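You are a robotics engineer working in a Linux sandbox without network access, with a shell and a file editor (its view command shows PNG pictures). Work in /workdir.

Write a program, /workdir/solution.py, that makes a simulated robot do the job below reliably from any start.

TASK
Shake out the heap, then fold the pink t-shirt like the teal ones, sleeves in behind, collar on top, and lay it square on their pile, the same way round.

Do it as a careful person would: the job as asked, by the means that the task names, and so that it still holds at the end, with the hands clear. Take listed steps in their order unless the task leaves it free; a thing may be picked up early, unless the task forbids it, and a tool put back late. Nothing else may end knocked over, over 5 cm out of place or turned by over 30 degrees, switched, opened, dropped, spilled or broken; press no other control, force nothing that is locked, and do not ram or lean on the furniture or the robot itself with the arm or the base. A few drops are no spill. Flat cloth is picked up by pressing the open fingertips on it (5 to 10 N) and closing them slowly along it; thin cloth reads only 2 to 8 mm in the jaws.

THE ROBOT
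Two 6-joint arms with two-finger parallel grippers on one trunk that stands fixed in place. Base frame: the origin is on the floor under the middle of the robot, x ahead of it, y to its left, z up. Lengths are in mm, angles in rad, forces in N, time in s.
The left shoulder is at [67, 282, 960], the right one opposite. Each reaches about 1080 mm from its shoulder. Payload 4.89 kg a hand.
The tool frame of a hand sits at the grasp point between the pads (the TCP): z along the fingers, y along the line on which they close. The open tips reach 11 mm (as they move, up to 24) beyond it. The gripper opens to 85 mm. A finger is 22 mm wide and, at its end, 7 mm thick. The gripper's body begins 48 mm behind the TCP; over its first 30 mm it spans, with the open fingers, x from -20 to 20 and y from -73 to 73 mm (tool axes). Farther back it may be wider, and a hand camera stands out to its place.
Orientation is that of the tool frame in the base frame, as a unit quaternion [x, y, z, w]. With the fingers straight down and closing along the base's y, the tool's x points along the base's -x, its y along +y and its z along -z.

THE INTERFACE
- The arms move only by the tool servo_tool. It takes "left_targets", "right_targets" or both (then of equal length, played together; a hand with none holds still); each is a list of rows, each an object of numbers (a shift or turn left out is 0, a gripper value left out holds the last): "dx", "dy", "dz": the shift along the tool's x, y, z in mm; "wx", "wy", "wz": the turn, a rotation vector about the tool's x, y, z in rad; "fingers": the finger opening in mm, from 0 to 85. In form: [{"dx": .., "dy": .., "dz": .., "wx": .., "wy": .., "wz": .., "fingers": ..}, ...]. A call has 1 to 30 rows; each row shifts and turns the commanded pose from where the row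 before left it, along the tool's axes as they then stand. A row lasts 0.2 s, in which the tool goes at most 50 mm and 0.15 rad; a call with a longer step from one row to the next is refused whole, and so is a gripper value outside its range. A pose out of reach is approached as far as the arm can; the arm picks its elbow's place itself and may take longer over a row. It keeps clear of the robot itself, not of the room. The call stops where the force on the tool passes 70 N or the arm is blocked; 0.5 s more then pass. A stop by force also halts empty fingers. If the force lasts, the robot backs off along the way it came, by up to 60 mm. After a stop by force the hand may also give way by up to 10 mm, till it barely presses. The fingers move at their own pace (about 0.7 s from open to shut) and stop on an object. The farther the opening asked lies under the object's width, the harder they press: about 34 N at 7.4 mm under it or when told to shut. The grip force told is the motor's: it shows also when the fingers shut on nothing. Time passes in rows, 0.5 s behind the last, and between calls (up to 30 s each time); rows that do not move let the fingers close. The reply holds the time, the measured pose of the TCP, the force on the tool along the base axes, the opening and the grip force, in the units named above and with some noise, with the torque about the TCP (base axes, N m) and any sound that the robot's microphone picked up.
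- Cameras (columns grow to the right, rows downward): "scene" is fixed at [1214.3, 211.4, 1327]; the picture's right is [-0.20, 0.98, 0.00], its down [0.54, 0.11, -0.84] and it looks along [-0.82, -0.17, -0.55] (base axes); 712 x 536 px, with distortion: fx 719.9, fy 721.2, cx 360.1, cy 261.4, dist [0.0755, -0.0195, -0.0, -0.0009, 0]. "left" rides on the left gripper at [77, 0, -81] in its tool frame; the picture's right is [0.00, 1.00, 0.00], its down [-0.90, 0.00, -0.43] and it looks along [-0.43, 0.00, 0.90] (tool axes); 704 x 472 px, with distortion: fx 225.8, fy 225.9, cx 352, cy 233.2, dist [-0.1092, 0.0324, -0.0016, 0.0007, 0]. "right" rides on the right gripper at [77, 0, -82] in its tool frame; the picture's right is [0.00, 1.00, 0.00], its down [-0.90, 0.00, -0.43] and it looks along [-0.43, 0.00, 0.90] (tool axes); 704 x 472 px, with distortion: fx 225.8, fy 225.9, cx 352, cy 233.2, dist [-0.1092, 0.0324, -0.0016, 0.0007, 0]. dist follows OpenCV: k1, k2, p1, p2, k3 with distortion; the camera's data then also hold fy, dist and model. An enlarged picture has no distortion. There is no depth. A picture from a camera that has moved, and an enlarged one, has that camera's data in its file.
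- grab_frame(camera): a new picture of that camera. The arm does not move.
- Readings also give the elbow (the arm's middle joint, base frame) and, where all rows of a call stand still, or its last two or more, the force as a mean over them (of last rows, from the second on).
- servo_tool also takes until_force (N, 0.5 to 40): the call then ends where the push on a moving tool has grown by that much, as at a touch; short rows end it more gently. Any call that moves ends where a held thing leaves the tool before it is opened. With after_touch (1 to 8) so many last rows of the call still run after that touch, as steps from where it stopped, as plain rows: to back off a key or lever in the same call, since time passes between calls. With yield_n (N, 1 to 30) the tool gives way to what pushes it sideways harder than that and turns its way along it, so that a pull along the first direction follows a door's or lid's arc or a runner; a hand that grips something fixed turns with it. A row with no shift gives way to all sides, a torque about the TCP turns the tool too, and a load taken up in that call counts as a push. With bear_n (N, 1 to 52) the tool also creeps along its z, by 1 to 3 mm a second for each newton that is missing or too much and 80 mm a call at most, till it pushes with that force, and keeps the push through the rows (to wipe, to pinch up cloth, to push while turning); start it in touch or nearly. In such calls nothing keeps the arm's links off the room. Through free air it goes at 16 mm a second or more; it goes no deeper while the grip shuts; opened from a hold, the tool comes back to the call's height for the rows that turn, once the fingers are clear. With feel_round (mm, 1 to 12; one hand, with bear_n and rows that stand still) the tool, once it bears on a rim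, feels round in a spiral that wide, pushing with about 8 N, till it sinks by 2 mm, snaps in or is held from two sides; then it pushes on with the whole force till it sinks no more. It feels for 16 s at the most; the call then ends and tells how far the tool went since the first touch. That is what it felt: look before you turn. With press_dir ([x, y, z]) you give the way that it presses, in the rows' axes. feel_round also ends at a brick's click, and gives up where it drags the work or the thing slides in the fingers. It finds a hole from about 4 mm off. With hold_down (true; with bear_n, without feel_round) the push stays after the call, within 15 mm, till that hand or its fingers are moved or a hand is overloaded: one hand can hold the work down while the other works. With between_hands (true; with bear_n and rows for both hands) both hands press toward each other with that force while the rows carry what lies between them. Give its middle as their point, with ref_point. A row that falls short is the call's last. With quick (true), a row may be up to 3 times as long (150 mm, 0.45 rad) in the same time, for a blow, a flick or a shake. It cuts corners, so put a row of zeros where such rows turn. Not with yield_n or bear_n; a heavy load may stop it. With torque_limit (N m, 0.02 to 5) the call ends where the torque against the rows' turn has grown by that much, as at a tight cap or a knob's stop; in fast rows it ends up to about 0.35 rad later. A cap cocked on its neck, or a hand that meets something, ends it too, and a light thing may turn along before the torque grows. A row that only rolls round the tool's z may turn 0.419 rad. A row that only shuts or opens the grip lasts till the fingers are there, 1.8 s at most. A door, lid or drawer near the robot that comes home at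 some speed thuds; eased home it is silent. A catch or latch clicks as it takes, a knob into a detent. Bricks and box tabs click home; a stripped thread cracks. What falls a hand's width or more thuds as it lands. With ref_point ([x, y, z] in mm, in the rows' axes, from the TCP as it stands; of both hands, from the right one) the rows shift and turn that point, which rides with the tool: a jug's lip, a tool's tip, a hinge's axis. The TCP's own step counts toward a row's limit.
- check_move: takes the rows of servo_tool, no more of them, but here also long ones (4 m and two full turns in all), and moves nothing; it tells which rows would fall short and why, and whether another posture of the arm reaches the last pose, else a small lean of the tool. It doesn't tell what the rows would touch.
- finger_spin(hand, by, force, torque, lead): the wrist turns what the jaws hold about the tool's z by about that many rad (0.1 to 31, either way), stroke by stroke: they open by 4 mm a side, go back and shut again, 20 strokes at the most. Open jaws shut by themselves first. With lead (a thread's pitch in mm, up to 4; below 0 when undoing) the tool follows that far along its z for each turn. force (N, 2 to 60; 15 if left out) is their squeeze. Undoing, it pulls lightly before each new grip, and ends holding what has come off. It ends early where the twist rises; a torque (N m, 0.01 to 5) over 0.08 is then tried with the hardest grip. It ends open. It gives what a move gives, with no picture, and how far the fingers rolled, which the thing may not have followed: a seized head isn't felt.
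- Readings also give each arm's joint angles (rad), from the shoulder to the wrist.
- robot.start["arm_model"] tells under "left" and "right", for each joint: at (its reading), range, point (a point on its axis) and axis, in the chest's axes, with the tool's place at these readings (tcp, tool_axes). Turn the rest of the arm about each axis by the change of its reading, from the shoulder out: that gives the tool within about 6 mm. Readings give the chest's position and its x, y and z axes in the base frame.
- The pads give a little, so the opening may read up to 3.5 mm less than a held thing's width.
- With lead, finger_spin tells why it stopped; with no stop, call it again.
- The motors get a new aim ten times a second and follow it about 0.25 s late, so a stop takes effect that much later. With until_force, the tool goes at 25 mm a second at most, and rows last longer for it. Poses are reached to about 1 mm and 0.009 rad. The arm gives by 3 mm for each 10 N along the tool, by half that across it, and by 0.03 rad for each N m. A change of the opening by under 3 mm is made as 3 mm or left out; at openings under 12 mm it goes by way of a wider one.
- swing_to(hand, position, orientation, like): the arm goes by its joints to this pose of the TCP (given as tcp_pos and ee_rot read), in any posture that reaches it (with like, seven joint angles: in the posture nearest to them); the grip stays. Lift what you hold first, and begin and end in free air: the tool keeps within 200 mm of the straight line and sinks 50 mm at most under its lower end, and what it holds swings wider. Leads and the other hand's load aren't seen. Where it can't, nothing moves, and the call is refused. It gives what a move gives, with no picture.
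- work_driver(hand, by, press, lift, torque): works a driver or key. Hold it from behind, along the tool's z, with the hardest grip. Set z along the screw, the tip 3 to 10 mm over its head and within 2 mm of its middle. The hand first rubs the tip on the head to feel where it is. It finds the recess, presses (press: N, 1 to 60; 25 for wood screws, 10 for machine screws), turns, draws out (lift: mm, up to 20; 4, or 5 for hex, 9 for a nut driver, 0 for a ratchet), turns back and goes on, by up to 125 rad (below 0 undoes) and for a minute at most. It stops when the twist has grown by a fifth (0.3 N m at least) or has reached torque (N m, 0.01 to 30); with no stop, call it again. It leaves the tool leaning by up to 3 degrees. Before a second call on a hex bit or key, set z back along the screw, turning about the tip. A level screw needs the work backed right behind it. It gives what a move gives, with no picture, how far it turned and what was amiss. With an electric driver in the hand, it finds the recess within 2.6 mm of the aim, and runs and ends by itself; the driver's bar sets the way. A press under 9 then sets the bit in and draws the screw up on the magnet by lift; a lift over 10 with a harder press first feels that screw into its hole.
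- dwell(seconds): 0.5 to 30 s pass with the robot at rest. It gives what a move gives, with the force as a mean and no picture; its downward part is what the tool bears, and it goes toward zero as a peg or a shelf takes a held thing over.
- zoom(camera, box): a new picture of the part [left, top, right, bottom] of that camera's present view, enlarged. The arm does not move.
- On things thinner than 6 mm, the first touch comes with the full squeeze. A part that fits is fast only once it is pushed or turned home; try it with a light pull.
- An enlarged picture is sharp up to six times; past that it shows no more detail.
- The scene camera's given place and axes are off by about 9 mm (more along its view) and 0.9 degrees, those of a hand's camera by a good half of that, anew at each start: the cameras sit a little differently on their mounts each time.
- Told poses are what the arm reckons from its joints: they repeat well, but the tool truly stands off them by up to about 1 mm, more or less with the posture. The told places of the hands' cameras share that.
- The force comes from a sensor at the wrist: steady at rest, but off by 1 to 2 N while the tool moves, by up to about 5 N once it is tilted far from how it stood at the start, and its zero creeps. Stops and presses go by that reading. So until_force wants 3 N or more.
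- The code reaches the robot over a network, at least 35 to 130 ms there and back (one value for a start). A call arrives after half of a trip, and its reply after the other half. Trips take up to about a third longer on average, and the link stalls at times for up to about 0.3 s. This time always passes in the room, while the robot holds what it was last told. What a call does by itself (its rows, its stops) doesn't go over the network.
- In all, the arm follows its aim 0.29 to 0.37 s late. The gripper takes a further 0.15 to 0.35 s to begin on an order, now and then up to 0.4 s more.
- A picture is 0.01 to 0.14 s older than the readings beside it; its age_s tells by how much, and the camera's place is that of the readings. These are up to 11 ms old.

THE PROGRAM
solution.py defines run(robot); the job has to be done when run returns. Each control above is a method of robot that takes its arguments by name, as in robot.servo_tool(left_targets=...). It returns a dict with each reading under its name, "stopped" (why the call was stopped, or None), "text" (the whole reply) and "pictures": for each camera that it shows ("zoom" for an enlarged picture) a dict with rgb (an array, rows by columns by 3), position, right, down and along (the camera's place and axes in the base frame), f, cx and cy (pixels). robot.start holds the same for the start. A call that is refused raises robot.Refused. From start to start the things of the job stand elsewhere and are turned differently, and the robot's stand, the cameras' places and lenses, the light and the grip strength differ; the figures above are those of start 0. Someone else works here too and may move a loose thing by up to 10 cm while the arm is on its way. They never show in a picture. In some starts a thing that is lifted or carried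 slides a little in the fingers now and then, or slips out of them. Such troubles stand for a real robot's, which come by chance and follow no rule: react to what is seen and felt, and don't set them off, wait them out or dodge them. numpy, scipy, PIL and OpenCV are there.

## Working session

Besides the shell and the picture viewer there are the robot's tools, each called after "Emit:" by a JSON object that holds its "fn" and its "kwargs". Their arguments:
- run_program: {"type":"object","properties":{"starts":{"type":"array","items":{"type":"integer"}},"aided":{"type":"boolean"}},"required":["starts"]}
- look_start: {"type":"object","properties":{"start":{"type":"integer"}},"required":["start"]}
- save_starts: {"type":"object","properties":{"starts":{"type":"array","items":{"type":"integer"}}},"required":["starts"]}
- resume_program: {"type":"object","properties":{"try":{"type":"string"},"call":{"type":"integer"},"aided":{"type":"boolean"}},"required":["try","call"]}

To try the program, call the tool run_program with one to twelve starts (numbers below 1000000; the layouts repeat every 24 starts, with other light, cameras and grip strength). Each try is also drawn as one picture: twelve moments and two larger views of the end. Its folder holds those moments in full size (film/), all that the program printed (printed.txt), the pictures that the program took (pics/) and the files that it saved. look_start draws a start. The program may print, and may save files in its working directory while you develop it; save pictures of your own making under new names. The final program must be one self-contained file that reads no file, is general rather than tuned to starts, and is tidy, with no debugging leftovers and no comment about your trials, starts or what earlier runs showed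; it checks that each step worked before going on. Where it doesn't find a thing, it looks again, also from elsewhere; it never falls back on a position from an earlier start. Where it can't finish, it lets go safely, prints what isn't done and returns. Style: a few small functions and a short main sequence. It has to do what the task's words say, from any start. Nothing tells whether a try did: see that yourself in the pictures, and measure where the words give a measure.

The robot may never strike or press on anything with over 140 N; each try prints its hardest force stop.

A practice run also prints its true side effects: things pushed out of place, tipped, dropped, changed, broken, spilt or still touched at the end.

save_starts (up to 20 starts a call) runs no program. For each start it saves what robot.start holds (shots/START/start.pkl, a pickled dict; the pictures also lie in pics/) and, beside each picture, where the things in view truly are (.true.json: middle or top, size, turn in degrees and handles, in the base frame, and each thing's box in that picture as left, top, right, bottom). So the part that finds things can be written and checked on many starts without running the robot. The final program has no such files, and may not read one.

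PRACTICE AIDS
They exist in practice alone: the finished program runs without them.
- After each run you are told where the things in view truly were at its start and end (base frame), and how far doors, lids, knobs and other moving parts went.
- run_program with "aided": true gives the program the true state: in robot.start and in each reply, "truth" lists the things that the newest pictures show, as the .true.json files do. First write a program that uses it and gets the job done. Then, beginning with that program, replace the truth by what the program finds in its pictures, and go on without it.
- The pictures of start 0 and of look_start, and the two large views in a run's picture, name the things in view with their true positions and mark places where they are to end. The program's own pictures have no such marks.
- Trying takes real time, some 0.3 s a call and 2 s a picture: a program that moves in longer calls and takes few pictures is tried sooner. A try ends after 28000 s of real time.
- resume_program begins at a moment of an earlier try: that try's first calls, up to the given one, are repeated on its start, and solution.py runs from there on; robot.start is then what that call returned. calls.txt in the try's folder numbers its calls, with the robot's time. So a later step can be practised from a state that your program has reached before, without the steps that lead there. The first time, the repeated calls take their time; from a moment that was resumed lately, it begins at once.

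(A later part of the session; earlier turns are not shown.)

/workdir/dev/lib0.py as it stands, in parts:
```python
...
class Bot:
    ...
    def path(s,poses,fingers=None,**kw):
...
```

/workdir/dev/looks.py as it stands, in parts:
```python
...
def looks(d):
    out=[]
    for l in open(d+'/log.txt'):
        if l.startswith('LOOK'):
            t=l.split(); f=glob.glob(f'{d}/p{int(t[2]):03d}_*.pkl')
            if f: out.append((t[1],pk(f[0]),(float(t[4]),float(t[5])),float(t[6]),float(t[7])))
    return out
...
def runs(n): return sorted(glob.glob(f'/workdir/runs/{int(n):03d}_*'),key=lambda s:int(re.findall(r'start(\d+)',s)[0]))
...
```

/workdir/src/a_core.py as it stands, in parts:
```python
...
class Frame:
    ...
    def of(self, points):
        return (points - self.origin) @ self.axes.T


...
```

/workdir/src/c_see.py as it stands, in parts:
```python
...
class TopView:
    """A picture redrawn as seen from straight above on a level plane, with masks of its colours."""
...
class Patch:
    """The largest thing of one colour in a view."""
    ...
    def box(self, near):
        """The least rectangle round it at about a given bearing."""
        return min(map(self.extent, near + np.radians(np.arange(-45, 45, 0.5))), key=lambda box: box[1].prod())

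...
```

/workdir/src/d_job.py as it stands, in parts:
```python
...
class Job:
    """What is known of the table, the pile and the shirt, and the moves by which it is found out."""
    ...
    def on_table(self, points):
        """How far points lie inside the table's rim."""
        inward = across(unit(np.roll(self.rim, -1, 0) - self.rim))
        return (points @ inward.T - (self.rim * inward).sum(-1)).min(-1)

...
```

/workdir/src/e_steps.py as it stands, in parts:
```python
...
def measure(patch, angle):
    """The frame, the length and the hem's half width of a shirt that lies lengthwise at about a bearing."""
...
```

```bash
cd /workdir; cat src/d_job.py
```

```text
# ---------------------------------------------------------------- the work place

class Job:
    """What is known of the table, the pile and the shirt, and the moves by which it is found out."""

    def __init__(self, robot):
        self.robot, self.rig = robot, Rig(robot)
        self.table = min(pose[2] for pose in self.rig.pose.values()) - 300      # until it is seen and felt
        self.rim = None                     # corners of the table top
        self.pile = self.pile_half = self.pile_top = None
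        self.shirt = None                   # where it was last seen or put
        self.camera_shift = {}

    def on_table(self, points):
        """How far points lie inside the table's rim."""
        inward = across(unit(np.roll(self.rim, -1, 0) - self.rim))
        return (points @ inward.T - (self.rim * inward).sum(-1)).min(-1)

    def off_board(self, points):
        return (np.abs(self.pile.of(points)) - self.pile_half).max(-1) - BOARD

    def clear(self, points):
        return np.minimum(self.on_table(points), self.off_board(points))

    def floor(self, points):
        return np.where(self.off_board(points) < 0, self.pile_top, self.table)

    def aside(self, hand, poses, place):
        """A pose for the other hand that keeps it away from this one's poses and from the work at a place."""
        busy = np.vstack(self.rig.arm[hand].links(np.array(poses))[1])
        work = np.array([[*place, self.table + 100, 290]])
        arm = self.rig.arm[OTHER[hand]]
        rests = [arm.base[:2] + 430 * heading(-arm.inward * outward) for outward in (-0.3, 0, 0.3, 0.6, 0.9)]
        options = np.array([self.rig.pose[OTHER[hand]]] + [arm.upright(rest, self.table + 320) for rest in rests])
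        spheres = arm.links(options)[1]
        return options[np.argmax(4 * np.minimum(gap(spheres, busy), 50) + np.minimum(gap(spheres[:, 11:], work), 50))]

    def travel(self, goals, fingers):
        for margin in (10, 40):
            steps = route(self.rig.arm, self.rig.pose, goals, margin)
            ways = {hand: [] for hand in HANDS}
            for a, b in zip(steps, steps[1:]):
                rows = max(max(norm(b[hand][:3] - a[hand][:3]) / 115, norm(b[hand][3:] - a[hand][3:]) / 0.4)
                           for hand in HANDS)
                for hand in HANDS:
                    ways[hand].extend(self.rig.arm[hand].swing(a[hand], b[hand], 2 + int(rows)))
            if self.rig.dash({hand: way[1:] for hand, way in ways.items()}, fingers=fingers):
                return
        raise Trouble("a hand did not get to its place")

    def send(self, hand, pose, place, fingers=70):
        self.travel({hand: pose, OTHER[hand]: self.aside(hand, [pose], place)}, fingers)

    def picture(self, hand, wide=False):
        if wide:
            picture = self.robot.grab_frame(camera=hand)["pictures"][hand]
        else:
            picture = self.robot.zoom(camera=hand, box=VIEW)["pictures"]["zoom"]
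        shift = tool_axes(self.rig.pose[hand])[:, :2] @ self.camera_shift.get(hand, np.zeros(2))
        return {**picture, "position": picture["position"] - shift}

    def search(self, pictures):
        """The rough level and places of the shirt and the pile; the hands look round until both are found."""
        for swing in (0.0, 0.6, -0.6):
            angles = {hand: swing + 0.2 * self.rig.arm[hand].inward for hand in HANDS}
            self.travel({hand: np.r_[self.rig.arm[hand].base[:2] + 450 * heading(angle), self.table + 480, angle, 0, 0]
                         for hand, angle in angles.items()}, 85)
            pictures = pictures + [self.picture(hand, wide=True) for hand in HANDS]
            if found := sighting(pictures):
                return found
        raise Trouble("the shirt and the pile were not both found")

    def calibrate(self, hand, place, colour):
        """Finds how a hand's camera sits: seen from one spot, a thing must not move as the hand turns."""
        arm, middles, turns = self.rig.arm[hand], [], []
        for _ in range(6):
            outward = place - arm.base[:2]
            spot = arm.base[:2] + unit(outward) * np.clip(norm(outward), 430, 660)
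            yaw = bearing(outward) + (-1.3 if middles else 1.3)
            self.send(hand, np.r_[spot + CAMERA[0] * heading(yaw), self.table + 435, yaw, 0, 0], place)
            view = TopView(self.picture(hand), place, self.table + 20)
            patch = Patch(view, colour, norm(view.places - place) < 280)
            if not patch.whole:
                place, middles, turns = patch.middle, [], []
                continue
            middles.append(patch.middle)
            turns.append(tool_axes(self.rig.pose[hand])[:2, :2])
            if len(middles) == 2:
                self.camera_shift[hand] = np.linalg.solve(turns[0] - turns[1], middles[0] - middles[1])
                return view, np.mean(middles, axis=0)
        raise Trouble(f"the {hand} camera gets no whole view")

    def feel(self, hand, place, start):
        """The height of what lies at a place, felt from a given height downward."""
        pose = self.rig.arm[hand].upright(place, self.table + HOVER + 20)
        self.send(hand, pose, place, fingers=0)
        self.rig.go({hand: [np.r_[pose[:2], start, pose[3:]]]})
        free = self.rig.push(hand)
        if self.rig.go({hand: [moved(self.rig.pose[hand], up=-200)]}, step=10, until_force=4):
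            raise Trouble("nothing was felt under the hand")
        for _ in range(4):                  # a soft thing has given way
            if self.rig.push(hand) - free > 2.3:
                self.rig.go({hand: [moved(self.rig.pose[hand], up=4)]})
        height = self.rig.pose[hand][2]
        self.rig.dash({hand: [pose]})
        return height

    def viewpoint(self, place):
        """The hand and the pose that give the steepest view of a place."""
        def options():
            for hand, tilt in itertools.product(self.camera_shift, (0, 0.12, 0.24, 0.36, 0.48, -0.12, -0.24)):
                arm = self.rig.arm[hand]
                yaw = bearing(place - arm.base[:2])
                pose = np.r_[0, 0, 0, yaw, tilt * heading(yaw)]
                camera = np.r_[place - 520 * np.sin(tilt + 0.14) * heading(yaw), self.table + 520 * np.cos(tilt)]
                pose[:3] = camera - tool_axes(pose) @ (CAMERA - TIP * UP)
                away = norm(pose[:2] - self.rig.pose[hand][:2])
                yield shortfall(arm.links(pose)[0]) + 3 * abs(tilt) + away / 1500, hand, pose
        return min(options(), key=lambda option: option[0])[1:]

    def look(self, place, colour, height):
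        """The whole of the pink or teal thing that is expected at a place, its outline taken at a given height."""
        for _ in range(3):
            self.eye, pose = self.viewpoint(place)
            self.send(self.eye, pose, place)
            view = TopView(self.picture(self.eye), place, height)
            try:
                patch = Patch(view, colour, self.rim is None or self.on_table(view.places) > -70)
            except Trouble:
                place = self.search([])[1 + (colour == "teal")]
                continue
            if patch.whole and np.abs(patch.outline - place).max() < 350:
                return patch
            place = patch.middle
        raise Trouble(f"no whole view of the {colour} cloth")

    def look_at_shirt(self, thickness=2.0):
        patch = self.look(self.shirt, "pink", self.table + thickness)
        self.shirt = midway(patch.outline)
        return patch

    def look_at_pile(self, place):
        self.pile, self.pile_half = self.look(place, "teal", self.pile_top - 14).folded_box()

    def table_in_view(self):
        """Points on the outline of the table top round the hand that looked last."""
        picture = self.picture(self.eye, wide=True)
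        view = TopView(picture, picture["position"][:2], self.table, half=600, cell=3)
        near = norm(view.places - picture["position"][:2]) < 590
        return view.outline(view.blob(np.any(list(view.masks.values()), axis=0) & near, 15))

    def explore(self):
        level, self.shirt, pile = self.search(list(self.robot.start["pictures"].values()))
        self.table = level - 20
        hand = min(HANDS, key=lambda hand: self.rig.arm[hand].distance(pile))
        view, pile = self.calibrate(hand, pile, "teal")
        self.pile_top = self.feel(hand, pile, self.table + HOVER)
        bare = view.places[view.shrunk(view.masks["wood"], 35) & (norm(view.places - pile) > 220)]
        spot = bare[np.argmin(np.abs(self.rig.arm[hand].distance(bare) - 580) + norm(bare - pile))]
        self.table = self.feel(hand, spot, self.pile_top)
        self.look_at_pile(pile)
        outline = self.table_in_view()
        if self.rig.arm[OTHER[hand]].distance(self.shirt) < 850:
            self.shirt = self.calibrate(OTHER[hand], self.shirt, "pink")[1]
        heap = self.look_at_shirt()
        outline = np.vstack([outline, self.table_in_view()])
        self.rim = cv2.convexHull(np.float32(outline))[:, 0].astype(float)
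        return heap

    def let_go(self):
        """Puts down what is held, opens the hands and lifts them clear."""
        poses = self.rig.pose
        lowered = {hand: [moved(pose, up=min(self.floor(pose[:2]) + 30 - pose[2], 0))] for hand, pose in poses.items()
                   if self.rim is not None and 0 < self.rig.reading[hand + "_gripper_width"] - HOLDING < 15}
        if lowered:
            self.rig.go(lowered)
        self.rig.go({hand: [poses[hand]] for hand in HANDS}, fingers=40)
        self.rig.go({hand: [moved(pose, up=max(self.table + HOVER + 50 - pose[2], 0))] for hand, pose in poses.items()})


# ---------------------------------------------------------------- pinching and carrying

class Track:
    """The way of a point of the cloth: its places, its heights over the table and the bearings from the edge inward.

    One finger stays on the point while the other sweeps in from beyond the edge, or, crosswise, the fingers close
    on it from both sides, along the edge.
    """

    def __init__(self, places, heights, bearings, crosswise=False):
        self.places, self.heights, self.crosswise = np.asarray(places), heights, crosswise
        self.bearings = np.unwrap(np.broadcast_to(bearings, len(places)))


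def arch(start, end, drop, crosswise=False):
    """The track that lays a point of the cloth over onto another."""
    shares, rises = np.array([0, 0.15, 0.4, 0.6, 0.88, 1]), np.array([0, 0.23, 0.4, 0.4, 0.21, 0])
    heights = drop * shares + norm(end - start) * rises
    return Track(start + np.outer(shares, end - start), heights, bearing(end - start), crosswise)


class Move:
    """Cloth pinched up by one hand or two and carried along their tracks."""

    def __init__(self, job, tracks, opening=44, thickness=0.0, twists=(0, 0.35, -0.35)):
        self.job, self.rig, self.tracks, self.opening, self.thickness = job, job.rig, tracks, opening, thickness
        self.cost, self.ways = np.inf, {}
        for hands in itertools.permutations(HANDS, len(tracks)):
            cost, ways = postures([list(self.offers(hand, track, twists)) for hand, track in zip(hands, tracks)])
            if cost < self.cost:
                self.cost, self.ways = cost, dict(zip(hands, ways))

    def offers(self, hand, track, twists):
        arm = self.rig.arm[hand]
        quarter, sweep = (0, 0) if track.crosswise else (np.pi / 2, self.opening / 2)
        for twist in twists:
            inward = track.bearings + twist * np.linspace(1, 0, len(track.places))
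            stops = np.c_[track.places, self.job.table + track.heights, inward + quarter]
            landing = stops[0] - np.r_[sweep * heading(inward[0]), 0, 0]
            stops = np.vstack([landing, landing, stops, stops[-1]])
            stops[[0, -1], 2] = self.job.table + HOVER
            roll = np.mean(stops[:, 3] - arm.azimuth(stops))
            for turn in np.pi * np.arange(-4, 5):
                if abs(roll + turn) < 2.95:
                    yield Way(arm, stops + [0, 0, 0, turn], self.job.floor, 6 * twist ** 2)

    def pinch(self):
        if self.cost >= OUT_OF_REACH:
            raise Trouble("the cloth is out of reach")
        goals = {hand: way[0] for hand, way in self.ways.items()}
        if len(goals) == 1:
            (hand, way), = self.ways.items()
            goals[OTHER[hand]] = self.job.aside(hand, way, self.job.shirt)
        self.job.travel(goals, self.opening)
        empty = list(self.ways)
        for attempt in range(3):
            self.close(empty, attempt)
            empty = [hand for hand in self.ways if not self.rig.holds(hand)]
            if not empty:
                return
        self.release()
        raise Trouble("the fingers did not catch the cloth")

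    def close(self, hands, attempt):
        """Presses the open fingertips on the cloth and shuts them along it, further in at each attempt."""
        rig, landing, shut = self.rig, {}, {}
        shorter = TIP + 32.4 - np.sqrt(57.15 ** 2 - (self.opening / 2 - 5.3) ** 2)      # open fingers stand back
        for (hand, way), track in zip(self.ways.items(), self.tracks):
            inward = heading(track.bearings[0])
            further, tilt = 6 * attempt * inward, self.thickness / self.opening * inward
            up = self.thickness / 4 + 4 * norm(way[1, 4:]) - 1.3 - attempt
            shut[hand] = moved(way[2], further, up, tilt)
            landing[hand] = moved(way[1], further, up, tilt)
            landing[hand][:3] += shorter * tool_axes(landing[hand])[:, 2]
        if attempt:
            rig.go({hand: [moved(rig.pose[hand], up=12), moved(landing[hand], up=35)] for hand in hands},
                   fingers=self.opening)
        if not rig.go({hand: [moved(landing[hand], up=20)] * 2 for hand in hands}):
            raise Trouble("a hand did not get down to the cloth")
        free = {hand: rig.push(hand) for hand in hands}
        for hand in hands:
            rig.pose[hand][:3] = rig.measured(hand)[:3]
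        rig.go({hand: [moved(landing[hand], up=6), landing[hand]] for hand in hands})
        missing = {hand: max(8 - (rig.push(hand) - free[hand]), 0) for hand in hands}
        if max(missing.values()) > 3:
            for hand in hands:
                landing[hand][2] -= 0.35 * missing[hand]
                shut[hand][2] -= 0.35 * missing[hand]
            rig.go({hand: [landing[hand]] for hand in hands})
        rig.go({hand: [(landing[hand] + shut[hand]) / 2, shut[hand], shut[hand]] for hand in hands}, fingers=0)
        if any(rig.reading[hand + "_gripper_width"] > 10 for hand in hands):
            rig.go({hand: [rig.pose[hand]] for hand in hands}, fingers=0)

    def carry(self, first=1, last=None, step=38.0):
        """Follows some rows of the tracks. If a hand loses the cloth, takes it back the way it came."""
        paths = self.rig.paths({hand: way[2:-1][first:last] for hand, way in self.ways.items()}, step)
        paths = {hand: np.vstack([self.rig.pose[hand], path]) for hand, path in paths.items()}
        row = 0
        for _ in range(3):
            arrived = self.rig.go({hand: path[row + 1:] for hand, path in paths.items()})
            row = np.argmin(sum(norm(path[:-1, :3] - self.rig.pose[hand][:3]) for hand, path in paths.items()))
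            if not all(self.rig.holds(hand) for hand in paths):
                break
            if arrived:
                return
        self.rig.go({hand: np.vstack([path[row::-1], self.ways[hand][first + 1:2:-1], moved(self.ways[hand][2], up=12)])
                     for hand, path in paths.items()})
        self.release()
        raise Trouble("the cloth could not be carried all the way")

    def stretch(self, row, slack):
        """Pulls the hands apart toward a row of the tracks until the cloth is taut, and keeps nearly that span."""
        poses, ways = self.rig.pose, {hand: way[2 + row:] for hand, way in self.ways.items()}
        self.rig.go({hand: way[:1] for hand, way in ways.items()}, step=10, until_force=3)
        apart = ways["left"][0, :2] - ways["right"][0, :2]
        middle = (ways["left"][:, :2] + ways["right"][:, :2]) / 2
        half = (norm(poses["left"][:2] - poses["right"][:2]) - slack) / 2 * unit(apart)
        ways["left"][:, :2], ways["right"][:, :2] = middle + half, middle - half

    def shake(self, row):
        """Swings the hands to and fro between a row of the tracks and the next."""
        self.rig.dash({hand: way[2 + row + np.array([0, 1, 0, 1, 1])] for hand, way in self.ways.items()})

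    def release(self):
        poses = {hand: self.rig.pose[hand] for hand in self.ways}
        self.rig.go({hand: [pose] for hand, pose in poses.items()}, fingers=26)
        self.rig.dash({hand: [moved(pose, up=35), moved(pose, up=max(self.job.table + HOVER - pose[2], 50))]
                       for hand, pose in poses.items()}, fingers=26)

    def do(self):
        self.pinch()
        self.carry()
        self.release()
```

```bash
cd /workdir; cat src/e_steps.py; cat src/z_dbg.py; cat dev/build.sh
```

```text
# ---------------------------------------------------------------- the moves of each step
# A shirt's frame has its origin in the middle of the hem and heads for the collar.

SIDES = (1, -1)


def between(start, end, shares):
    return [Frame(start.origin + share * (end.origin - start.origin),
                  start.angle + share * wrap(end.angle - start.angle)) for share in shares]


def shaking(job, lane, tips, middle):
    """Lifts the heap by two tips, which end left and right of the lane, and lays it down toward the collar's end."""
    inward = unit(middle - tips)
    held = tips + 31 * inward
    start = Frame(held.mean(0), bearing(across(held[1] - held[0])))
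    frames = between(start, Frame(lane.at(20), lane.angle), (0.25, 0.5, 0.75, 1))
    halves = np.linspace(norm(held[0] - held[1]) / 2 + 15, 185, 5)[1:]
    along, aside, heights = np.array([(20, 222, 320), (65, 212, 320), (-25, 212, 310), (115, 212, 160), (270, 212, 25)]).T
    tracks = []
    for side, point, way_in in zip(SIDES, held, inward):
        places = np.vstack([point, point - 15 * way_in, *(frame.at(0, side * half) for frame, half in zip(frames, halves)),
                            lane.at(along, side * aside)])
        bearings = np.array([frame.angle for frame in frames] + [lane.angle] * 5) - side * np.pi / 2
        bearings = np.r_[[bearing(way_in)] * 2, bearings]
        tracks.append(Track(places, np.r_[0, 120, 190, 250, 300, 320, heights], bearings, crosswise=True))
    return Move(job, tracks, 45, twists=(0, 0.5, -0.5))


def spreading(job, lane, corners):
    """Lifts the shirt by its hem until it hangs, and lays it down from the collar's end of the lane."""
    hem = Frame(corners.mean(0), bearing(across(corners[1] - corners[0])))
    frames = between(hem, Frame(lane.at(400), lane.angle), (0.3, 0.65))
    along, aside, heights = np.array([(400, 125, 440), (400, 155, 440), (465, 140, 415), (450, 140, 365),
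                                      (236, 140, 188), (22, 140, 12)]).T
    tracks = []
    for side, corner in zip(SIDES, corners):
        held = corner + np.array([19, -13 * side]) @ hem.axes
        places = np.vstack([held, *(frame.at(0, 125 * side) for frame in frames), lane.at(along, side * aside)])
        bearings = [frame.angle for frame in (hem, *frames)] + [lane.angle] * 6
        tracks.append(Track(places, np.r_[0, 170, 330, heights], bearings))
    return Move(job, tracks)


def on_bare_table(job, held, inward, lead):
    """The held point, moved inward until the table is bare for a finger so far outside of it."""
    options = held + np.outer(np.arange(0, 90, 3), inward)
    return options[np.argmax(np.minimum(job.clear(options - lead * inward), 5))]


def turning_in(job, shirt, points):
    """Folds points of the shirt's edge, given as along and aside, over the line of the pile's width."""
    tracks = []
    for along, aside in points:
        side, sleeve = np.sign(aside), abs(aside) > BODY + 15
        half = job.pile_half[1] + np.interp(along, [50, 250], [-8, V["sleeve"]])
        held = on_bare_table(job, shirt.at(along, aside - 22 * side), -side * shirt.axes[1], 9 if sleeve else 51)
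        end = min(2 * half - abs(shirt.of(held)[1]), half - 25)
        tracks.append(arch(held, shirt.at(along, side * end), 12, crosswise=sleeve))
    return Move(job, tracks)


def halving(job, shirt, shoulders, length):
    """Folds the collar's end over onto the hem by two points of the shoulders' edge."""
    tracks = []
    for along, aside in shoulders:
        held = on_bare_table(job, shirt.at(along - 29, aside), -shirt.axes[0], 61)
        tracks.append(arch(held, shirt.at(length - shirt.of(held)[0] - 8, aside), 24))
    return Move(job, tracks, 54, thickness=3.0, twists=(0, 0.3, -0.3, 0.55, -0.55))


def towing(job, packet, half_length, asides=(0,), high=0):
    """Draws the folded shirt onto the pile by its fold, so that its tail trails in straight."""
    pile, trail, rise = job.pile, 70, job.pile_top - job.table
    start, end = packet.at(half_length - 24 - trail), pile.at(half_length - 225 - trail)
    lead = norm(end - start) / 3
    knots = np.array([start, start + lead * packet.axes[0], end - lead * pile.axes[0], end])
    t = np.linspace(0, 1, 6)[:, None]
    middles = np.hstack([(1 - t) ** 3, 3 * t * (1 - t) ** 2, 3 * t * t * (1 - t), t ** 3]) @ knots
    headings = unit(np.hstack([(1 - t) ** 2, 2 * t * (1 - t), t * t]) @ np.diff(knots, axis=0))
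    places = np.vstack([middles + trail * headings, pile.at(half_length - np.array([150, 85, 45, 16]))])
    headings = np.vstack([headings, [pile.axes[0]] * 4])
    over = [[14, 26, 42, 70, 70], [14, 62, 100, 95, 70], [14, 80, 128, 160, 120]][high]
    heights = np.interp(norm(places - pile.at(half_length)), [16, 45, 85, 150, 225, 310], [*(rise + np.array(over)), 35])
    tracks = [Track(places + aside * across(headings), np.r_[0, heights[1:]], bearing(-headings)) for aside in asides]
    return Move(job, tracks, 54, thickness=4.0, twists=(0,) if len(asides) == 1 else (0, 0.3, -0.3, 0.55, -0.55))


# ---------------------------------------------------------------- where to work

def lack(margin, scale):
    return np.square(np.minimum(margin, 0) / scale)


def strain(job, lanes, along, aside):
    """Rough cost of having the two hands on either side of lanes."""
    radii = np.array([[job.rig.arm[hand].distance(lanes.at(along, side * aside)) for hand, side in zip(HANDS, sides)]
                      for sides in (SIDES, SIDES[::-1])])
    return (lack(850 - radii, 100) + lack(990 - radii, 15) + lack(radii - 400, 70)).sum(1).min(0)


def best_lane(job, angles, rough, exact):
    """The best lane: for each bearing the best place by a rough cost, and among these by the cost of the moves."""
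    steps = np.arange(-800, 801, 10)
    origins = job.pile.at(*np.meshgrid(steps, steps))
    origins = origins[job.clear(origins) > -60]
    options = []
    for angle in angles:
        costs = rough(Frame(origins, angle))
        options.append((costs.min(), Frame(origins[costs.argmin()], angle)))
    best = np.inf, None
    for cost, lane in sorted(options, key=lambda option: option[0]):
        if cost + 1 < best[0]:
            best = min(best, (cost + 0.4 * exact(lane), lane), key=lambda option: option[0])
    return best[1]


def folding_lane(job):
    """Where to fold the shirt: on the bare table, in reach of both hands, and heading for the pile."""
    def rough(lanes):
        cost = 2 * strain(job, lanes, LENGTH - 20, 68) + strain(job, lanes, 22, 140)
        for side in SIDES:
            sleeve = lanes.at(0.75 * LENGTH, side * SLEEVE)
            cost += lack(job.clear(lanes.at(0, side * BODY)) + 5, 10)
            cost += lack(job.clear(lanes.at(45, side * BODY)) - 30, 15)
            cost += lack(job.clear(lanes.at(LENGTH - 50, side * BODY)) - 20, 15)
            cost += lack(job.clear(lanes.at(LENGTH, side * 75)) - 25, 12)
            cost += lack(job.on_table(sleeve) + 15, 12) + lack(job.off_board(sleeve) - 10, 15)
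        tow = job.pile.at(-195) - lanes.at(100)
        bends = np.square(wrap(bearing(tow) - lanes.angle)) + np.square(wrap(bearing(tow) - job.pile.angle))
        return cost + 6 * bends + lack(norm(tow) - 150, 50) + norm(tow) / 1000

    def exact(lane):
        cost = spreading(job, lane, lane.at(75, np.array([140, -140]))).cost
        cost += 2 * halving(job, lane, [(LENGTH - 18, 66 * side) for side in SIDES], LENGTH).cost
        for side in SIDES:
            cost += min(turning_in(job, lane, [(35, side * BODY), (0.75 * LENGTH, side * (SLEEVE - 20))]).cost, 8)
        return cost + towing(job, Frame(lane.at(LENGTH / 4), lane.angle), LENGTH / 4).cost

    return best_lane(job, job.pile.angle + np.radians(np.arange(-70, 71, 10)), rough, exact)


def shaking_lane(job, lane, tips, middle):
    """Where to shake the shirt out and lay it down, so that it can be taken on by its hem."""
    def rough(lanes):
        cost = strain(job, lanes, 0, 215) + strain(job, lanes, 270, 215) + strain(job, lanes, 75, 140)
        for side in SIDES:
            sleeve = lanes.at(280, side * SLEEVE)
            cost += lack(job.clear(lanes.at(30, side * 140)) - 20, 12) + lack(job.clear(lanes.at(300, side * BODY)), 15)
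            cost += lack(job.on_table(sleeve) + 20, 40) + lack(job.off_board(sleeve) - 10, 15)
        return cost + wrap(lanes.angle - lane.angle) ** 2 + norm(lanes.origin - lane.origin) / 500

    def exact(first):
        return shaking(job, first, tips, middle).cost + spreading(job, lane, first.at(75, np.array([140, -140]))).cost

    return best_lane(job, lane.angle + np.radians(np.arange(-90, 91, 15)), rough, exact)


# ---------------------------------------------------------------- the steps

def measure(patch, angle):
    """The frame, the length and the hem's half width of a shirt that lies lengthwise at about a bearing."""
    along = Frame((0, 0), angle).of(patch.outline)[:, 0]
    flanks = patch.outline[(along > along.min() + 25) & (along < midway(along))]
    frames = [Frame((0, 0), angle + turn) for turn in np.radians(np.arange(-25, 25.1, 0.5))]
    frame = min(frames, key=lambda frame: np.ptp(frame.of(flanks)[:, 1]))
    (along, aside), flanks = frame.of(patch.outline).T, frame.of(flanks)[:, 1]
    hem = np.median(along[(np.abs(aside - midway(flanks)) < 70) & (along < midway(along))])
    return Frame(frame.at(hem, midway(flanks)), frame.angle), along.max() - hem, np.ptp(flanks) / 2


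def hem_corners(patch, lane):
    local = lane.of(patch.outline)
    return patch.outline[[np.argmax(local @ (-1.5, side)) for side in SIDES]]


def shake_out(job, lane, heap, swap=False):
    """Hangs the shirt from the two points that stick out farthest, shakes it and lays it down."""
    distances = norm(heap.outline[:, None] - heap.outline)
    tips = heap.outline[list(np.unravel_index(distances.argmax(), distances.shape))]
    tips = tips[np.argsort(job.pile.of(tips)[:, 1] * (1 if swap else -1))]
    first = shaking_lane(job, lane, tips, heap.middle)
    move = shaking(job, first, tips, heap.middle)
    move.pinch()
    move.carry(1, 6, step=45)
    move.stretch(6, 8)
    move.shake(7)
    move.carry(9, step=45)
    move.release()
    job.shirt = first.at(170)
    return first


def spread(job, lane, corners):
    move = spreading(job, lane, corners)
    move.pinch()
    move.carry(1, 4, step=45)
    move.stretch(4, 4)
    move.carry(5, step=40)
    move.release()
    job.shirt = lane.at(LENGTH / 2)


def sticking_out(job, shirt, patch, length, side):
    """The points to take on one side of the shirt: hem corner and cuff, or else its widest bulge."""
    along, aside = shirt.of(patch.outline).T
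    out, limit = side * aside, job.pile_half[1] + 15
    points = []
    for part in ((along > 25) & (along < 50), along > length / 2):
        widest = part & (out > out[part].max() - 12)
        if out[part].max() > limit + 10:
            points.append((midway(along[widest]), side * out[part].max()))
    if not points and out.max() > limit:
        points.append((max(np.median(along[out > out.max() - 4]), 30), side * out.max()))
    return points


def fold_sides(job, lane, patch):
    """Turns both sides in, sleeves and all, until the shirt is a strip as wide as the pile."""
    shirt, length, _ = measure(patch, lane.angle)
    for _ in range(3):
        sides = [points for side in SIDES if (points := sticking_out(job, shirt, patch, length, side))]
        if not sides:
            break
        for points in sides:
            together = turning_in(job, shirt, points)
            for move in [together] if together.cost < OUT_OF_REACH else [turning_in(job, shirt, [p]) for p in points]:
                with contextlib.suppress(Trouble):
                    move.do()
        patch = job.look_at_shirt(4.0)
    return patch


def fold_in_half(job, lane, patch):
    shirt, length, _ = measure(patch, lane.angle)
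    along, aside = shirt.of(patch.outline).T
    chest = aside[(along > length - 90) & (along < length - 45)]
    places = midway(chest) + np.array(SIDES) * (np.ptp(chest) / 2 - 22)
    halving(job, shirt, [(along[np.abs(aside - place) < 6].max(), place) for place in places], length).do()
    job.shirt = shirt.at(length / 4)


def lay_on_pile(job, lane):
    job.look_at_pile(job.pile.origin)
    packet, half = job.look_at_shirt(8.0).box(lane.angle)
    move = towing(job, packet, half[0], (58, -58), V["high2"])
    LOG("two-hand tow cost", round(move.cost, 1))
    if move.cost > 20 or not V["two"]:
        move = towing(job, packet, half[0], high=V["high1"])
    move.do()
    job.shirt = job.pile.origin


def run(robot):
    job = Job(robot)
    try:
        heap = job.explore()
        lane = folding_lane(job)
        first = shake_out(job, lane, heap)
        spread(job, lane, hem_corners(job.look_at_shirt(), first))
        fold_in_half(job, lane, fold_sides(job, lane, job.look_at_shirt()))
        lay_on_pile(job, lane)
        job.look(job.shirt, "pink", job.pile_top + 8)
    except (Trouble, robot.Refused) as trouble:
        job.let_go()
        print("Not done:", trouble)


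# ======== debugging wrapper
import time as _t, os as _os, pickle as _pk, traceback as _tb
DEFAULT=dict(two=1,high1=0,high2=1,sleeve=0)
VARIANTS={888+k:dict(DEFAULT,**v) for k,v in {5:dict(high1=0),8:dict(high1=0),13:dict(high1=2),16:dict(high2=2)}.items()}
_log=open('log.txt','w')
def LOG(*a): _log.write(' '.join(map(str,a))+'\n'); _log.flush()
class Spy:
    def __init__(s,robot): s._r=robot; s.start=robot.start; s.Refused=robot.Refused; s.n=0
    def __getattr__(s,name):
        def f(**kw):
            t=_t.time(); r=getattr(s._r,name)(**kw); s.n+=1
            if name=='servo_tool':
                hs=[h for h in('left','right') if h+'_targets' in kw]
                LOG(s.n,'t',r['clock'],'dt%.0f'%(_t.time()-t),'rows',len(kw[hs[0]+'_targets']),*[f"{h[0]}:{r[h+'_tcp_pos']} F{r[h+'_ft_force']} w{r[h+'_gripper_width']} g{r[h+'_finger_force']}" for h in hs],(r['stopped'] or '')[:150],*[l[:200] for l in r['text'].split('\n') if l.split(':')[0] not in r and 'joints allow' not in l and not l.startswith('stopped')])
            else: LOG(s.n,name,kw)
            return r
        return f
def _wrap(owner,name,after=None,before=None):
    get,put=(owner.__getitem__,owner.__setitem__) if isinstance(owner,dict) else (lambda n:getattr(owner,n),lambda n,v:setattr(owner,n,v))
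    old=get(name)
    def new(*a,**k):
        if before: before(*a,**k)
        try: r=old(*a,**k)
        except Trouble as e: LOG('TROUBLE in',name,':',e); raise
        if after: after(r,*a,**k)
        return r
    put(name,new)
_S={'tag':'start'}
def _pic(r,job,hand,wide=False):
    q=dict(r); q['rgb']=cv2.imencode('.png',r['rgb'])[1]; _pk.dump(q,open(f'p{job.robot.n:03d}_{"wide" if wide else "zoom"}.pkl','wb'))
def _looked(r,job,place,colour,height):
    LOG('LOOK',_S['tag'] if colour=='pink' else 'pile',job.robot.n,'at',*np.int32(midway(r.outline) if height<job.table+30 else job.pile.origin if job.pile else place),int(height)-2,'%.3f'%((_S['lane'].angle if 'lane' in _S and height<job.table+30 else job.pile.angle if job.pile else np.pi/2)-np.pi/2),'area',int(r.area),'print',len(r.print),job.eye)
_wrap(Job,'picture',_pic); _wrap(Job,'look',_looked)
_wrap(Job,'search',lambda r,*a:LOG('search',r))
_wrap(Job,'calibrate',lambda r,job,hand,*a:LOG('shift',hand,np.round(job.camera_shift[hand],1)))
_wrap(Job,'feel',lambda r,*a,**k:LOG('felt %.1f'%r))
_wrap(Job,'look_at_pile',lambda r,job,p:LOG('PILE',np.round(job.pile.origin,1),'%.1f'%np.degrees(job.pile.angle),np.round(2*job.pile_half)))
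_wrap(Job,'explore',lambda r,job:LOG('RIM',np.int32(job.rim).tolist()))
_wrap(Job,'travel')
_wrap(Move,'pinch',before=lambda m:LOG('MOVE cost %.1f'%m.cost,[(h[0],np.int32(w[2,:2]).tolist(),np.int32(w[-2,:2]).tolist(),'lean%.1f'%norm(w[2,4:]),'twist%.2f'%(wrap(2*(w[2,3]-t.bearings[0]+(0 if t.crosswise else np.pi/2)))/2)) for (h,w),t in zip(m.ways.items(),m.tracks)]))
_wrap(Move,'carry'); _wrap(Move,'stretch',lambda r,m,*a:LOG('span %.0f'%norm(m.rig.pose['left'][:2]-m.rig.pose['right'][:2])))
_G=globals()
_wrap(_G,'route',lambda r,*a:len(r)>2 and LOG('route legs',len(r)-1))
_wrap(_G,'shaking_lane',lambda r,job,*a:(_S.update(first=r),LOG('FIRST',np.int32(r.origin),'rel %.0f'%np.degrees(r.angle-job.pile.angle))))
_wrap(_G,'folding_lane',lambda r,job:(_S.update(lane=r),LOG('LANE',np.int32(r.origin),'%.0f'%np.degrees(r.angle),'rel %.0f'%np.degrees(r.angle-job.pile.angle))))
_wrap(_G,'measure',lambda r,*a:LOG('measure',np.int32(r[0].origin),'%.1f'%np.degrees(r[0].angle),'L %.0f W %.0f'%(r[1],2*r[2])))
for _n,_tag in dict(shake_out='laid',spread='flat',fold_sides='strip',fold_in_half='half').items():
    _wrap(_G,_n,before=lambda *a,_n=_n,_tag=_tag,**k:(LOG('STEP',_n),_S.update(tag=_tag)))
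_wrap(_G,'lay_on_pile',lambda *a,**k:_S.update(tag='placed'),lambda *a,**k:LOG('STEP lay_on_pile'))
_run=run
V={}
def run(robot):
    k=int(_os.getcwd().split('start')[-1].split('_')[0]); V.update(VARIANTS.get(k,DEFAULT)); LOG('variant',*[f'{a}={b}' for a,b in V.items()])
    try: _run(Spy(robot))
    except Exception: LOG(_tb.format_exc()); raise
    LOG('END')
cd /workdir/src; cat a_core.py b_plan.py c_see.py d_job.py e_steps.py > ../solution.py
[ "$1" = clean ] || cat z_dbg.py >> ../solution.py
```

```bash
cd /workdir; cat dev/looks.py dev/score.py dev/ed.py; cat dev/mock.py; ls runs runs/012* | head -60
```

```text
import sys,re; sys.path.insert(0,'/workdir/dev')
from cam import *
def view(p,c,z,turn,half=270,res=2.):
    s=np.arange(half,-half,-res); A,B=np.meshgrid(s,s,indexing='ij'); ca,sa=np.cos(turn),np.sin(turn)
    u,v=project(p,np.stack([c[0]+A*ca-B*sa,c[1]+A*sa+B*ca,np.full(A.shape,z)],-1))
    return cv2.remap(p['rgb'],u.astype('f4'),v.astype('f4'),cv2.INTER_AREA)
def looks(d):
    out=[]
    for l in open(d+'/log.txt'):
        if l.startswith('LOOK'):
            t=l.split(); f=glob.glob(f'{d}/p{int(t[2]):03d}_*.pkl')
            if f: out.append((t[1],pk(f[0]),(float(t[4]),float(t[5])),float(t[6]),float(t[7])))
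    return out
def var(d):
    v=[l for l in open(d+'/log.txt') if l.startswith('variant')]
    return v[0].strip()[8:] if v else ''
def runs(n): return sorted(glob.glob(f'/workdir/runs/{int(n):03d}_*'),key=lambda s:int(re.findall(r'start(\d+)',s)[0]))
if __name__=='__main__':
    import argparse; A=argparse.ArgumentParser(); A.add_argument('n'); A.add_argument('sel',nargs='*',type=int); A.add_argument('-t',default=''); A.add_argument('-r',type=float,default=2.); A.add_argument('-c',type=int,default=0); A.add_argument('-H',type=int,default=270); A=A.parse_args(); rows=[]
    for i,d in enumerate(runs(A.n)):
        if A.sel and i not in A.sel: continue
        r=[]
        for tag,p,c,z,turn in looks(d):
            if A.t and tag not in A.t.split(','): continue
            r.append(label(view(p,c,z+2,turn,A.H,A.r),tag+(' '+d.split('start')[1]+' '+var(d) if not r else '')))
        if r: rows.append(r)
    if A.c: grid([im for r in rows for im in r],A.c)
    else:
        m=max(map(len,rows)); grid([im for r in rows for im in r+[rows[0][0]*0]*(m-len(r))],m)
"""final silhouette in the frame of the (start) top teal"""
import sys,re,pickle; sys.path.insert(0,'/workdir/dev')
from looks import *
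G={}; exec(''.join(open('/workdir/src/'+f).read() for f in('a_core.py','b_plan.py','c_see.py')),G); globals().update({k:v for k,v in G.items() if k in('TopView','Patch','Frame','wrap','midway','bearing','norm')})
L=pickle.load(open('/workdir/dev/layouts.pkl','rb'))
def shape(P,ang):
    b,h=P.box(ang); q=b.of(P.points); 
    # protrusion: beyond the line where the width of the silhouette falls under 40 %
    pro=[]
    for ax in(0,1):
        for s in(1,-1):
            x=s*q[:,ax]; hist,e=np.histogram(x,np.arange(-150,151,3)); pro.append(x.max()-e[1:][hist>0.35*hist.max()].max())
    return b,h,P.area/(4*h.prod()),pro
for n in sys.argv[1:]:
  for d in runs(n):
    s=int(d.split('start')[1].split('_')[0]); top=L[s%24]['things']['folded teal t-shirt']; T=Frame(top['centre'][:2],np.radians(top['yaw']-90)); out=f'{s} L{s%24:<2d}'
    LK=looks(d)
    for want,z in(('half',750),('placed',800)):
        c=[x for x in LK if x[0]==want]
        if not c: continue
        tag,p,c,_,turn=c[-1]; P=Patch(TopView(p,c,z),'pink'); b,h,fill,pro=shape(P,turn+np.pi/2)
        out+=f' | {want} {2*h[0]:.0f}x{2*h[1]:.0f} fill {fill:.2f} out {max(pro):2.0f} print {np.ptp(b.of(P.print)[:,1]) if len(P.print) else 0:3.0f}'
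        if want=='placed':
            q=T.of(P.outline); e=[-q[:,0].min()-99.5,q[:,0].max()-99.5,-q[:,1].min()-90,q[:,1].max()-90]
            out+=' turn %4.1f edges collar %3.0f fold %3.0f far %3.0f near %3.0f'%(np.degrees(wrap(b.angle-T.angle)),*e)
    print(out,var(d))
def sub(f,a,b):
    f='/workdir/src/'+f; s=open(f).read(); assert s.count(a)==1,(f,s.count(a),a); open(f,'w').write(s.replace(a,b))
def cut(f,a,b,new):
    f='/workdir/src/'+f; s=open(f).read(); i=s.index(a); j=s.index(b,i) if b else len(s); open(f,'w').write(s[:i]+new+s[j:])
"""Kinematic dry run with drawn pictures."""
import sys,pickle,os,numpy as np,time,cv2,re
from scipy.spatial.transform import Rotation
L=pickle.load(open('/workdir/dev/layouts.pkl','rb'))
sym=lambda P:np.array(P+[(s,-y) for s,y in P[::-1]],float)
class Mock:
    class Refused(Exception): pass
    def __init__(s,k,G):
        s.G=G; s.v=L[k%24]; s.start=pickle.load(open(f'/workdir/shots/{k%24}/start.pkl','rb')); s.r={a:b for a,b in s.start.items() if a!='pictures'}; s.t=0; s.rng=np.random.default_rng(k)
        t=s.v['table']; F=G['Frame']; s.T=F(t[:2],t[2]); p=s.v['things']['folded teal t-shirt']; s.P=F(p['centre'][:2],np.radians(p['yaw']-90)); s.sides=set(); s.mingap=99; s.minroom=99
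        s.j=s.rng.normal(0,1,3)*[6,6,.025]*(k>=24)
    def reply(s,**k): return dict(s.r,clock=round(s.t,1),stopped=None,text='',pictures={})|k
    def floor(s,p): return 790 if (np.abs(s.P.of(p[:2]))<95).all() else 740
    def servo_tool(s,quick=False,until_force=None,**kw):
        stop=None; n=max(map(len,kw.values())); assert 0<n<=30 and len({len(v) for v in kw.values()})==1
        rig=s.G['Rig'](s); 
        for i in range(n):
            for h in('left','right'):
                if h+'_targets' not in kw: continue
                row=kw[h+'_targets'][i]; p=np.array(s.r[h+'_tcp_pos']); R=Rotation.from_quat(s.r[h+'_ee_rot'])
                d=np.array([row.get(k,0) for k in('dx','dy','dz')]); w=np.array([row.get(k,0) for k in('wx','wy','wz')])
                assert np.linalg.norm(d)<=50*(1+2*quick)+1e-6 and np.linalg.norm(w)<=.15*(1+2*quick)+1e-6,(d,w,quick)
                p=p+R.apply(d); R=R*Rotation.from_rotvec(w)
                if until_force and p[2]-24.5<s.floor(p): p[2]=s.floor(p)+24.5; stop='force'
                if until_force and len(kw)==2 and i==1: stop='force'
                if 'fingers' in row: s.r[h+'_gripper_width']=max(row['fingers'],3 if p[2]<775 else 0)
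                s.r[h+'_tcp_pos']=np.round(p,2).tolist(); s.r[h+'_ee_rot']=R.as_quat().tolist(); s.r[h+'_ft_force']=[0,0,7.*(p[2]+R.apply([0,0,24.5])[2]<745)]
            rig.reading=s.r; (r1,a),(r2,b)=(rig.arm[h].links(rig.measured(h)) for h in('left','right')); g=s.G['gap'](a,b)
            s.mingap=min(s.mingap,g); s.minroom=min(s.minroom,r1,r2)
            if g<-5 or min(r1,r2)<-8: s.G['LOG']('VIOLATION gap %.0f room %.0f %.0f'%(g,r1,r2))
            s.t+=.4 if until_force else .2
            if stop: break
        s.t+=.7; return s.reply(stopped=stop)
    def shirt(s):
        S=s.G['_S']; tag=S['tag']
        if tag=='start':
            t=s.v['things']['pink t-shirt']; C=np.array(t['own_corners'])[:,:2]; c=np.array(t['centre'][:2]); e=s.G['across'](s.G['unit'](C[3]-C[2]))
            return np.array([C[2],c+e*85,C[3],c-e*85]),742
        lane=S['first' if tag=='laid' else 'lane']; f=s.G['Frame'](lane.at(*s.j[:2]),lane.angle+s.j[2])
        if tag=='placed': return s.P.at(*sym([(-95,88),(95,88)]).T),798
        P={'laid':[(75,140),(250,148),(265,225),(300,225)],'flat':[(0,148),(230,150),(240,190),(300,225),(355,140),(395,45)],'strip':[(0,88),(368,88),(395,45)],'half':[(-5,88),(187,88)]}[tag]
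        return f.at(*sym(P).T),742
    def render(s,h,box):
        R=Rotation.from_quat(s.r[h+'_ee_rot']).as_matrix(); k=1.76 if box else 1
        p=dict(position=np.array(s.r[h+'_tcp_pos'])+R@[77,0,-81],right=R@[0,1,0],down=R@[-.903,0,-.43],along=R@[-.43,0,.903],f=226*k,cx=(352-150*bool(box))*k,cy=233*k)
        H,W=(510,704) if box else (472,704); v,u=np.mgrid[:H,:W]; D=((u-p['cx'])/p['f'])[...,None]*p['right']+((v-p['cy'])/p['f'])[...,None]*p['down']+p['along']
        hit=lambda z:p['position'][:2]+D[...,:2]*((z-p['position'][2])/np.minimum(D[...,2:],-1e-3))
        im=np.zeros((H,W,3),'u1')+np.uint8([120,50,60]); t=s.T.of(hit(740)); im[(t>0).all(-1)&(t<(1000,800)).all(-1)]=(180,142,114)
        def paint(P,z,col):
            o=P.min(0)-2; m=cv2.fillPoly(np.zeros((700,700),'u1'),[np.int32(P-o)],1); q=np.float32(hit(z)-o); im[cv2.remap(m,q[...,0],q[...,1],cv2.INTER_NEAREST)>0]=col
        P,z=s.shirt(); paint(s.P.at(*sym([(-97,45),(-75,88),(97,88)]).T),776,(50,130,160)); paint(s.P.at(*np.array([(-18,-65),(-18,65),(-2,65),(-2,-65)]).T),776,(240,240,240)); paint(P,z,(210,80,150))
        if s.G['_S']['tag'] in('half','placed'): paint(s.G['Frame'](P.mean(0),s.G['bearing'](P[1]-P[0])).at(*np.array([(-18,-60),(-18,60),(-2,60),(-2,-60)]).T),z,(240,240,240))
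        return dict(p,rgb=im)
    def grab_frame(s,camera): return s.reply(pictures={camera:s.render(camera,None)})
    def zoom(s,camera,box): return s.reply(pictures={'zoom':s.render(camera,box)})
def one(k):
    os.makedirs(f'/tmp/mock/0_start{k}',exist_ok=True); os.chdir(f'/tmp/mock/0_start{k}')
    G={}; exec(compile(open('/workdir/solution.py').read(),'solution.py','exec'),G)
    m=Mock(k,G); t0=time.time(); G['print']=lambda *a:G['LOG']('PRINT',*a)
    try: G['run'](m)
    except Exception as e: G['LOG']('PRINT exception',repr(e))
    log=open('log.txt').read().split('\n'); lane=G['_S'].get('lane')
    return f"{k} {k%24} sim {m.t:.0f} cpu {time.time()-t0:.0f} gap {m.mingap:.0f} room {m.minroom:.0f} lane vu{lane and np.int32(m.T.of(lane.origin))} {lane and np.degrees(lane.angle-m.T.angle)-90:.0f} first {np.int32(m.T.of(G['_S']['first'].origin))} {np.degrees(G['_S']['first'].angle-m.T.angle)-90:.0f} "+' '.join(l.split()[2]+''.join(re.findall(r"\('(.)'",l)) for l in log if l.startswith('MOVE'))+' '+' '.join(l for l in log if l.startswith(('TROUBLE','PRINT','two-hand'))) if lane else f'{k} '+' '.join(log[-2:])
if __name__=='__main__':
    from multiprocessing import Pool
    with Pool(2) as P:
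        for r in P.imap(one,[int(a) for a in sys.argv[1:]]): print(r,flush=True)
runs:
003_start4
004_start12
004_start14
004_start19
004_start4
006_start102
006_start126
006_start150
006_start174
006_start198
006_start222
006_start246
006_start270
006_start30
006_start54
006_start6
006_start78
007_start102
007_start126
007_start150
007_start174
007_start198
007_start222
007_start246
007_start270
007_start30
007_start54
007_start6
007_start78
008_start294
008_start332
008_start342
008_start379
008_start390
008_start425
008_start438
008_start475
008_start486
008_start524
008_start534
008_start569
009_start582
009_start620
009_start643
009_start652
009_start688
009_start709
009_start726
009_start764
009_start787
009_start798
009_start836
009_start845
010_start12
010_start14
010_start19
010_start4
011_start864
011_start865
```

```bash
cd /workdir; cat > dev/stats.py <<'E'
"""shape numbers of every look"""
import sys,pickle; sys.path.insert(0,'/workdir/dev')
from looks import *
G={'V':{}}; exec(''.join(open('/workdir/src/'+f).read() for f in('a_core.py','b_plan.py','c_see.py','d_job.py','e_steps.py')),G); globals().update({k:v for k,v in G.items() if k in('TopView','Patch','Frame','wrap','midway','bearing','norm','measure','Job')})
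def job_of(d):
    j=Job.__new__(Job); 
    for l in open(d+'/log.txt'):
        if l.startswith('RIM'): j.rim=np.array(eval(l[4:]),float)
        if l.startswith('FIRST'): j.rel=np.radians(float(l.split()[-1]))
        if l.startswith('PILE') and not hasattr(j,'pa'): j.pa=np.radians(float(l.split(']')[1].split()[0]))
    return j
if __name__=='__main__':
  for n in sys.argv[1:]:
    for d in runs(n):
        j=job_of(d); out=d.split('start')[1]
        for tag,p,c,z,turn in looks(d):
            if tag not in('laid','flat','strip','half'): continue
            v=TopView(p,c,z+2); P=Patch(v,'pink',j.on_table(v.places)>-70); a=j.pa+j.rel if tag=='laid' else turn+np.pi/2
            if tag=='half':
                b,h=P.box(a); out+=f' |half {2*h[0]:.0f}x{2*h[1]:.0f} f{P.area/4/h.prod():.2f} p{len(P.print)}'; continue
            f,L,h=measure(P,a); q=f.of(P.points); fill=((q[:,0]>0)&(q[:,0]<90)).sum()*2.25/(180*h)
            out+=f' |{tag} L{L:.0f} W{2*h:.0f} all{np.ptp(q[:,1]):.0f} f{fill:.2f} A{P.area/1000:.0f}'+(f' p{len(P.print)}' if len(P.print) else '')
        print(out)
E
python dev/stats.py 11 12
```

```text
864 |laid L275 W293 all456 f0.97 A78 p401 |flat L390 W292 all399 f0.98 A113 |strip L391 W195 all196 f0.97 A69 |strip L391 W186 all193 f0.98 A67 |half 210x213 f0.82 p449
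865 |laid L266 W292 all456 f0.95 A81 p575 |flat L383 W286 all355 f0.99 A109 |strip L378 W209 all214 f0.94 A73 |strip L380 W197 all210 f0.93 A71 |strip L379 W209 all215 f0.94 A68 |half 182x244 f0.87 p329
866 |laid L271 W297 all469 f0.97 A85 p628 |flat L395 W294 all390 f0.97 A117 |strip L398 W193 all197 f1.00 A70 |half 224x193 f0.89 p615
867 |laid L277 W293 all460 f0.96 A84 p582 |flat L392 W292 all402 f0.97 A114 |strip L389 W223 all270 f0.95 A81 p1 |strip L386 W215 all222 f0.97 A76 |strip L381 W216 all226 f0.97 A74
871 |laid L273 W299 all466 f0.96 A85 p573 |flat L391 W291 all367 f0.98 A112 |strip L401 W221 all240 f0.95 A80 |strip L394 W214 all214 f0.92 A78 |half 198x234 f0.88 p483
872 |laid L269 W294 all470 f0.97 A85 p557 |flat L370 W285 all367 f0.99 A107 |strip L382 W209 all212 f0.97 A72 |strip L383 W205 all209 f0.97 A71 |strip L382 W199 all201 f0.96 A70 |half 187x222 f0.90 p385
875 |laid L262 W292 all455 f0.97 A80 p546 |flat L383 W291 all366 f0.99 A111 |strip L382 W210 all210 f0.98 A74 |half 191x219 f0.94 p393
879 |laid L276 W287 all438 f0.97 A79 p536 |flat L391 W293 all420 f0.99 A117 |strip L389 W194 all208 f0.95 A69 |half 198x210 f0.92 p444
881 |laid L273 W291 all454 f0.97 A81 p557 |flat L392 W288 all370 f0.98 A112 |strip L393 W213 all234 f0.95 A75 |half 195x228 f0.90 p461
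882 |laid L288 W299 all465 f0.95 A87 p621 |flat L397 W296 all398 f0.98 A117 |strip L388 W247 all357 f0.90 A97 |strip L393 W227 all246 f0.95 A80 |strip L388 W211 all226 f0.98 A79 |half 199x264 f0.84 p530
885 |laid L274 W293 all457 f0.97 A83 p585 |flat L386 W296 all410 f0.99 A114 |strip L385 W183 all183 f0.99 A66 |half 189x195 f0.94 p384
886 |laid L289 W295 all463 f0.96 A86 p513 |flat L393 W298 all394 f0.99 A117 |strip L388 W230 all252 f0.90 A78 p13 |strip L393 W234 all246 f0.88 A76 p26 |strip L389 W205 all226 f0.89 A74 p23 |half 195x248 f0.87 p440
889 |laid L284 W292 all458 f0.95 A82 p562 |flat L389 W290 all389 f0.98 A114 |strip L383 W210 all276 f0.78 A80 |strip L382 W210 all275 f0.79 A79 |strip L382 W210 all276 f0.78 A79 |half 209x293 f0.71 p234
890 |laid L272 W294 all460 f0.96 A84 p615 |flat L389 W289 all383 f0.98 A113 |strip L390 W182 all190 f0.95 A68 |half 213x188 f0.86 p496
891 |laid L261 W291 all454 f0.97 A81 p547 |flat L384 W288 all387 f0.99 A111 |strip L384 W180 all221 f0.91 A68 |strip L380 W169 all197 f0.98 A63 |half 188x230 f0.83 p479
893 |laid L259 W290 all457 f0.95 A80 p562 |flat L390 W291 all364 f0.99 A113 |strip L395 W190 all192 f0.94 A71 |half 193x200 f0.91 p457
895 |laid L277 W295 all464 f0.96 A84 p595 |flat L390 W295 all386 f0.91 A114 |strip L390 W197 all237 f0.89 A67 |strip L386 W153 all191 f0.93 A60 |strip L349 W144 all181 f0.86 A55 |half 219x187 f0.84 p528
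896 |laid L269 W298 all470 f0.97 A84 p596 |flat L385 W296 all383 f0.98 A114 |strip L389 W195 all197 f0.89 A71 |half 196x234 f0.79 p429
897 |laid L251 W285 all431 f0.97 A77 p536 |flat L380 W289 all398 f1.00 A112 |strip L380 W177 all187 f0.98 A65 |half 186x190 f0.89 p428
899 |laid L285 W291 all454 f0.95 A83 p574 |flat L385 W288 all356 f0.98 A108 |strip L384 W198 all199 f0.94 A70 |half 188x215 f0.89 p528
901 |laid L281 W298 all477 f0.95 A86 p575 |flat L376 W302 all383 f0.99 A114 |strip L382 W192 all209 f0.93 A71 |strip L383 W193 all196 f0.93 A70 |half 189x237 f0.87 p553
904 |laid L278 W300 all470 f0.96 A87 p611 |flat L404 W301 all368 f0.98 A118 |strip L403 W189 all199 f0.96 A73 |half 227x200 f0.90 p716
906 |laid L285 W293 all447 f0.94 A83 p534 |flat L386 W290 all401 f0.97 A113 |strip L383 W226 all359 f0.84 A87 |strip L387 W216 all217 f0.93 A73 |strip L384 W208 all217 f0.91 A72 |half 194x242 f0.84 p454
910 |laid L267 W294 all469 f0.96 A83 p596 |flat L395 W294 all371 f0.99 A115 |strip L395 W176 all201 f0.96 A69 |half 208x250 f0.81 p538
```

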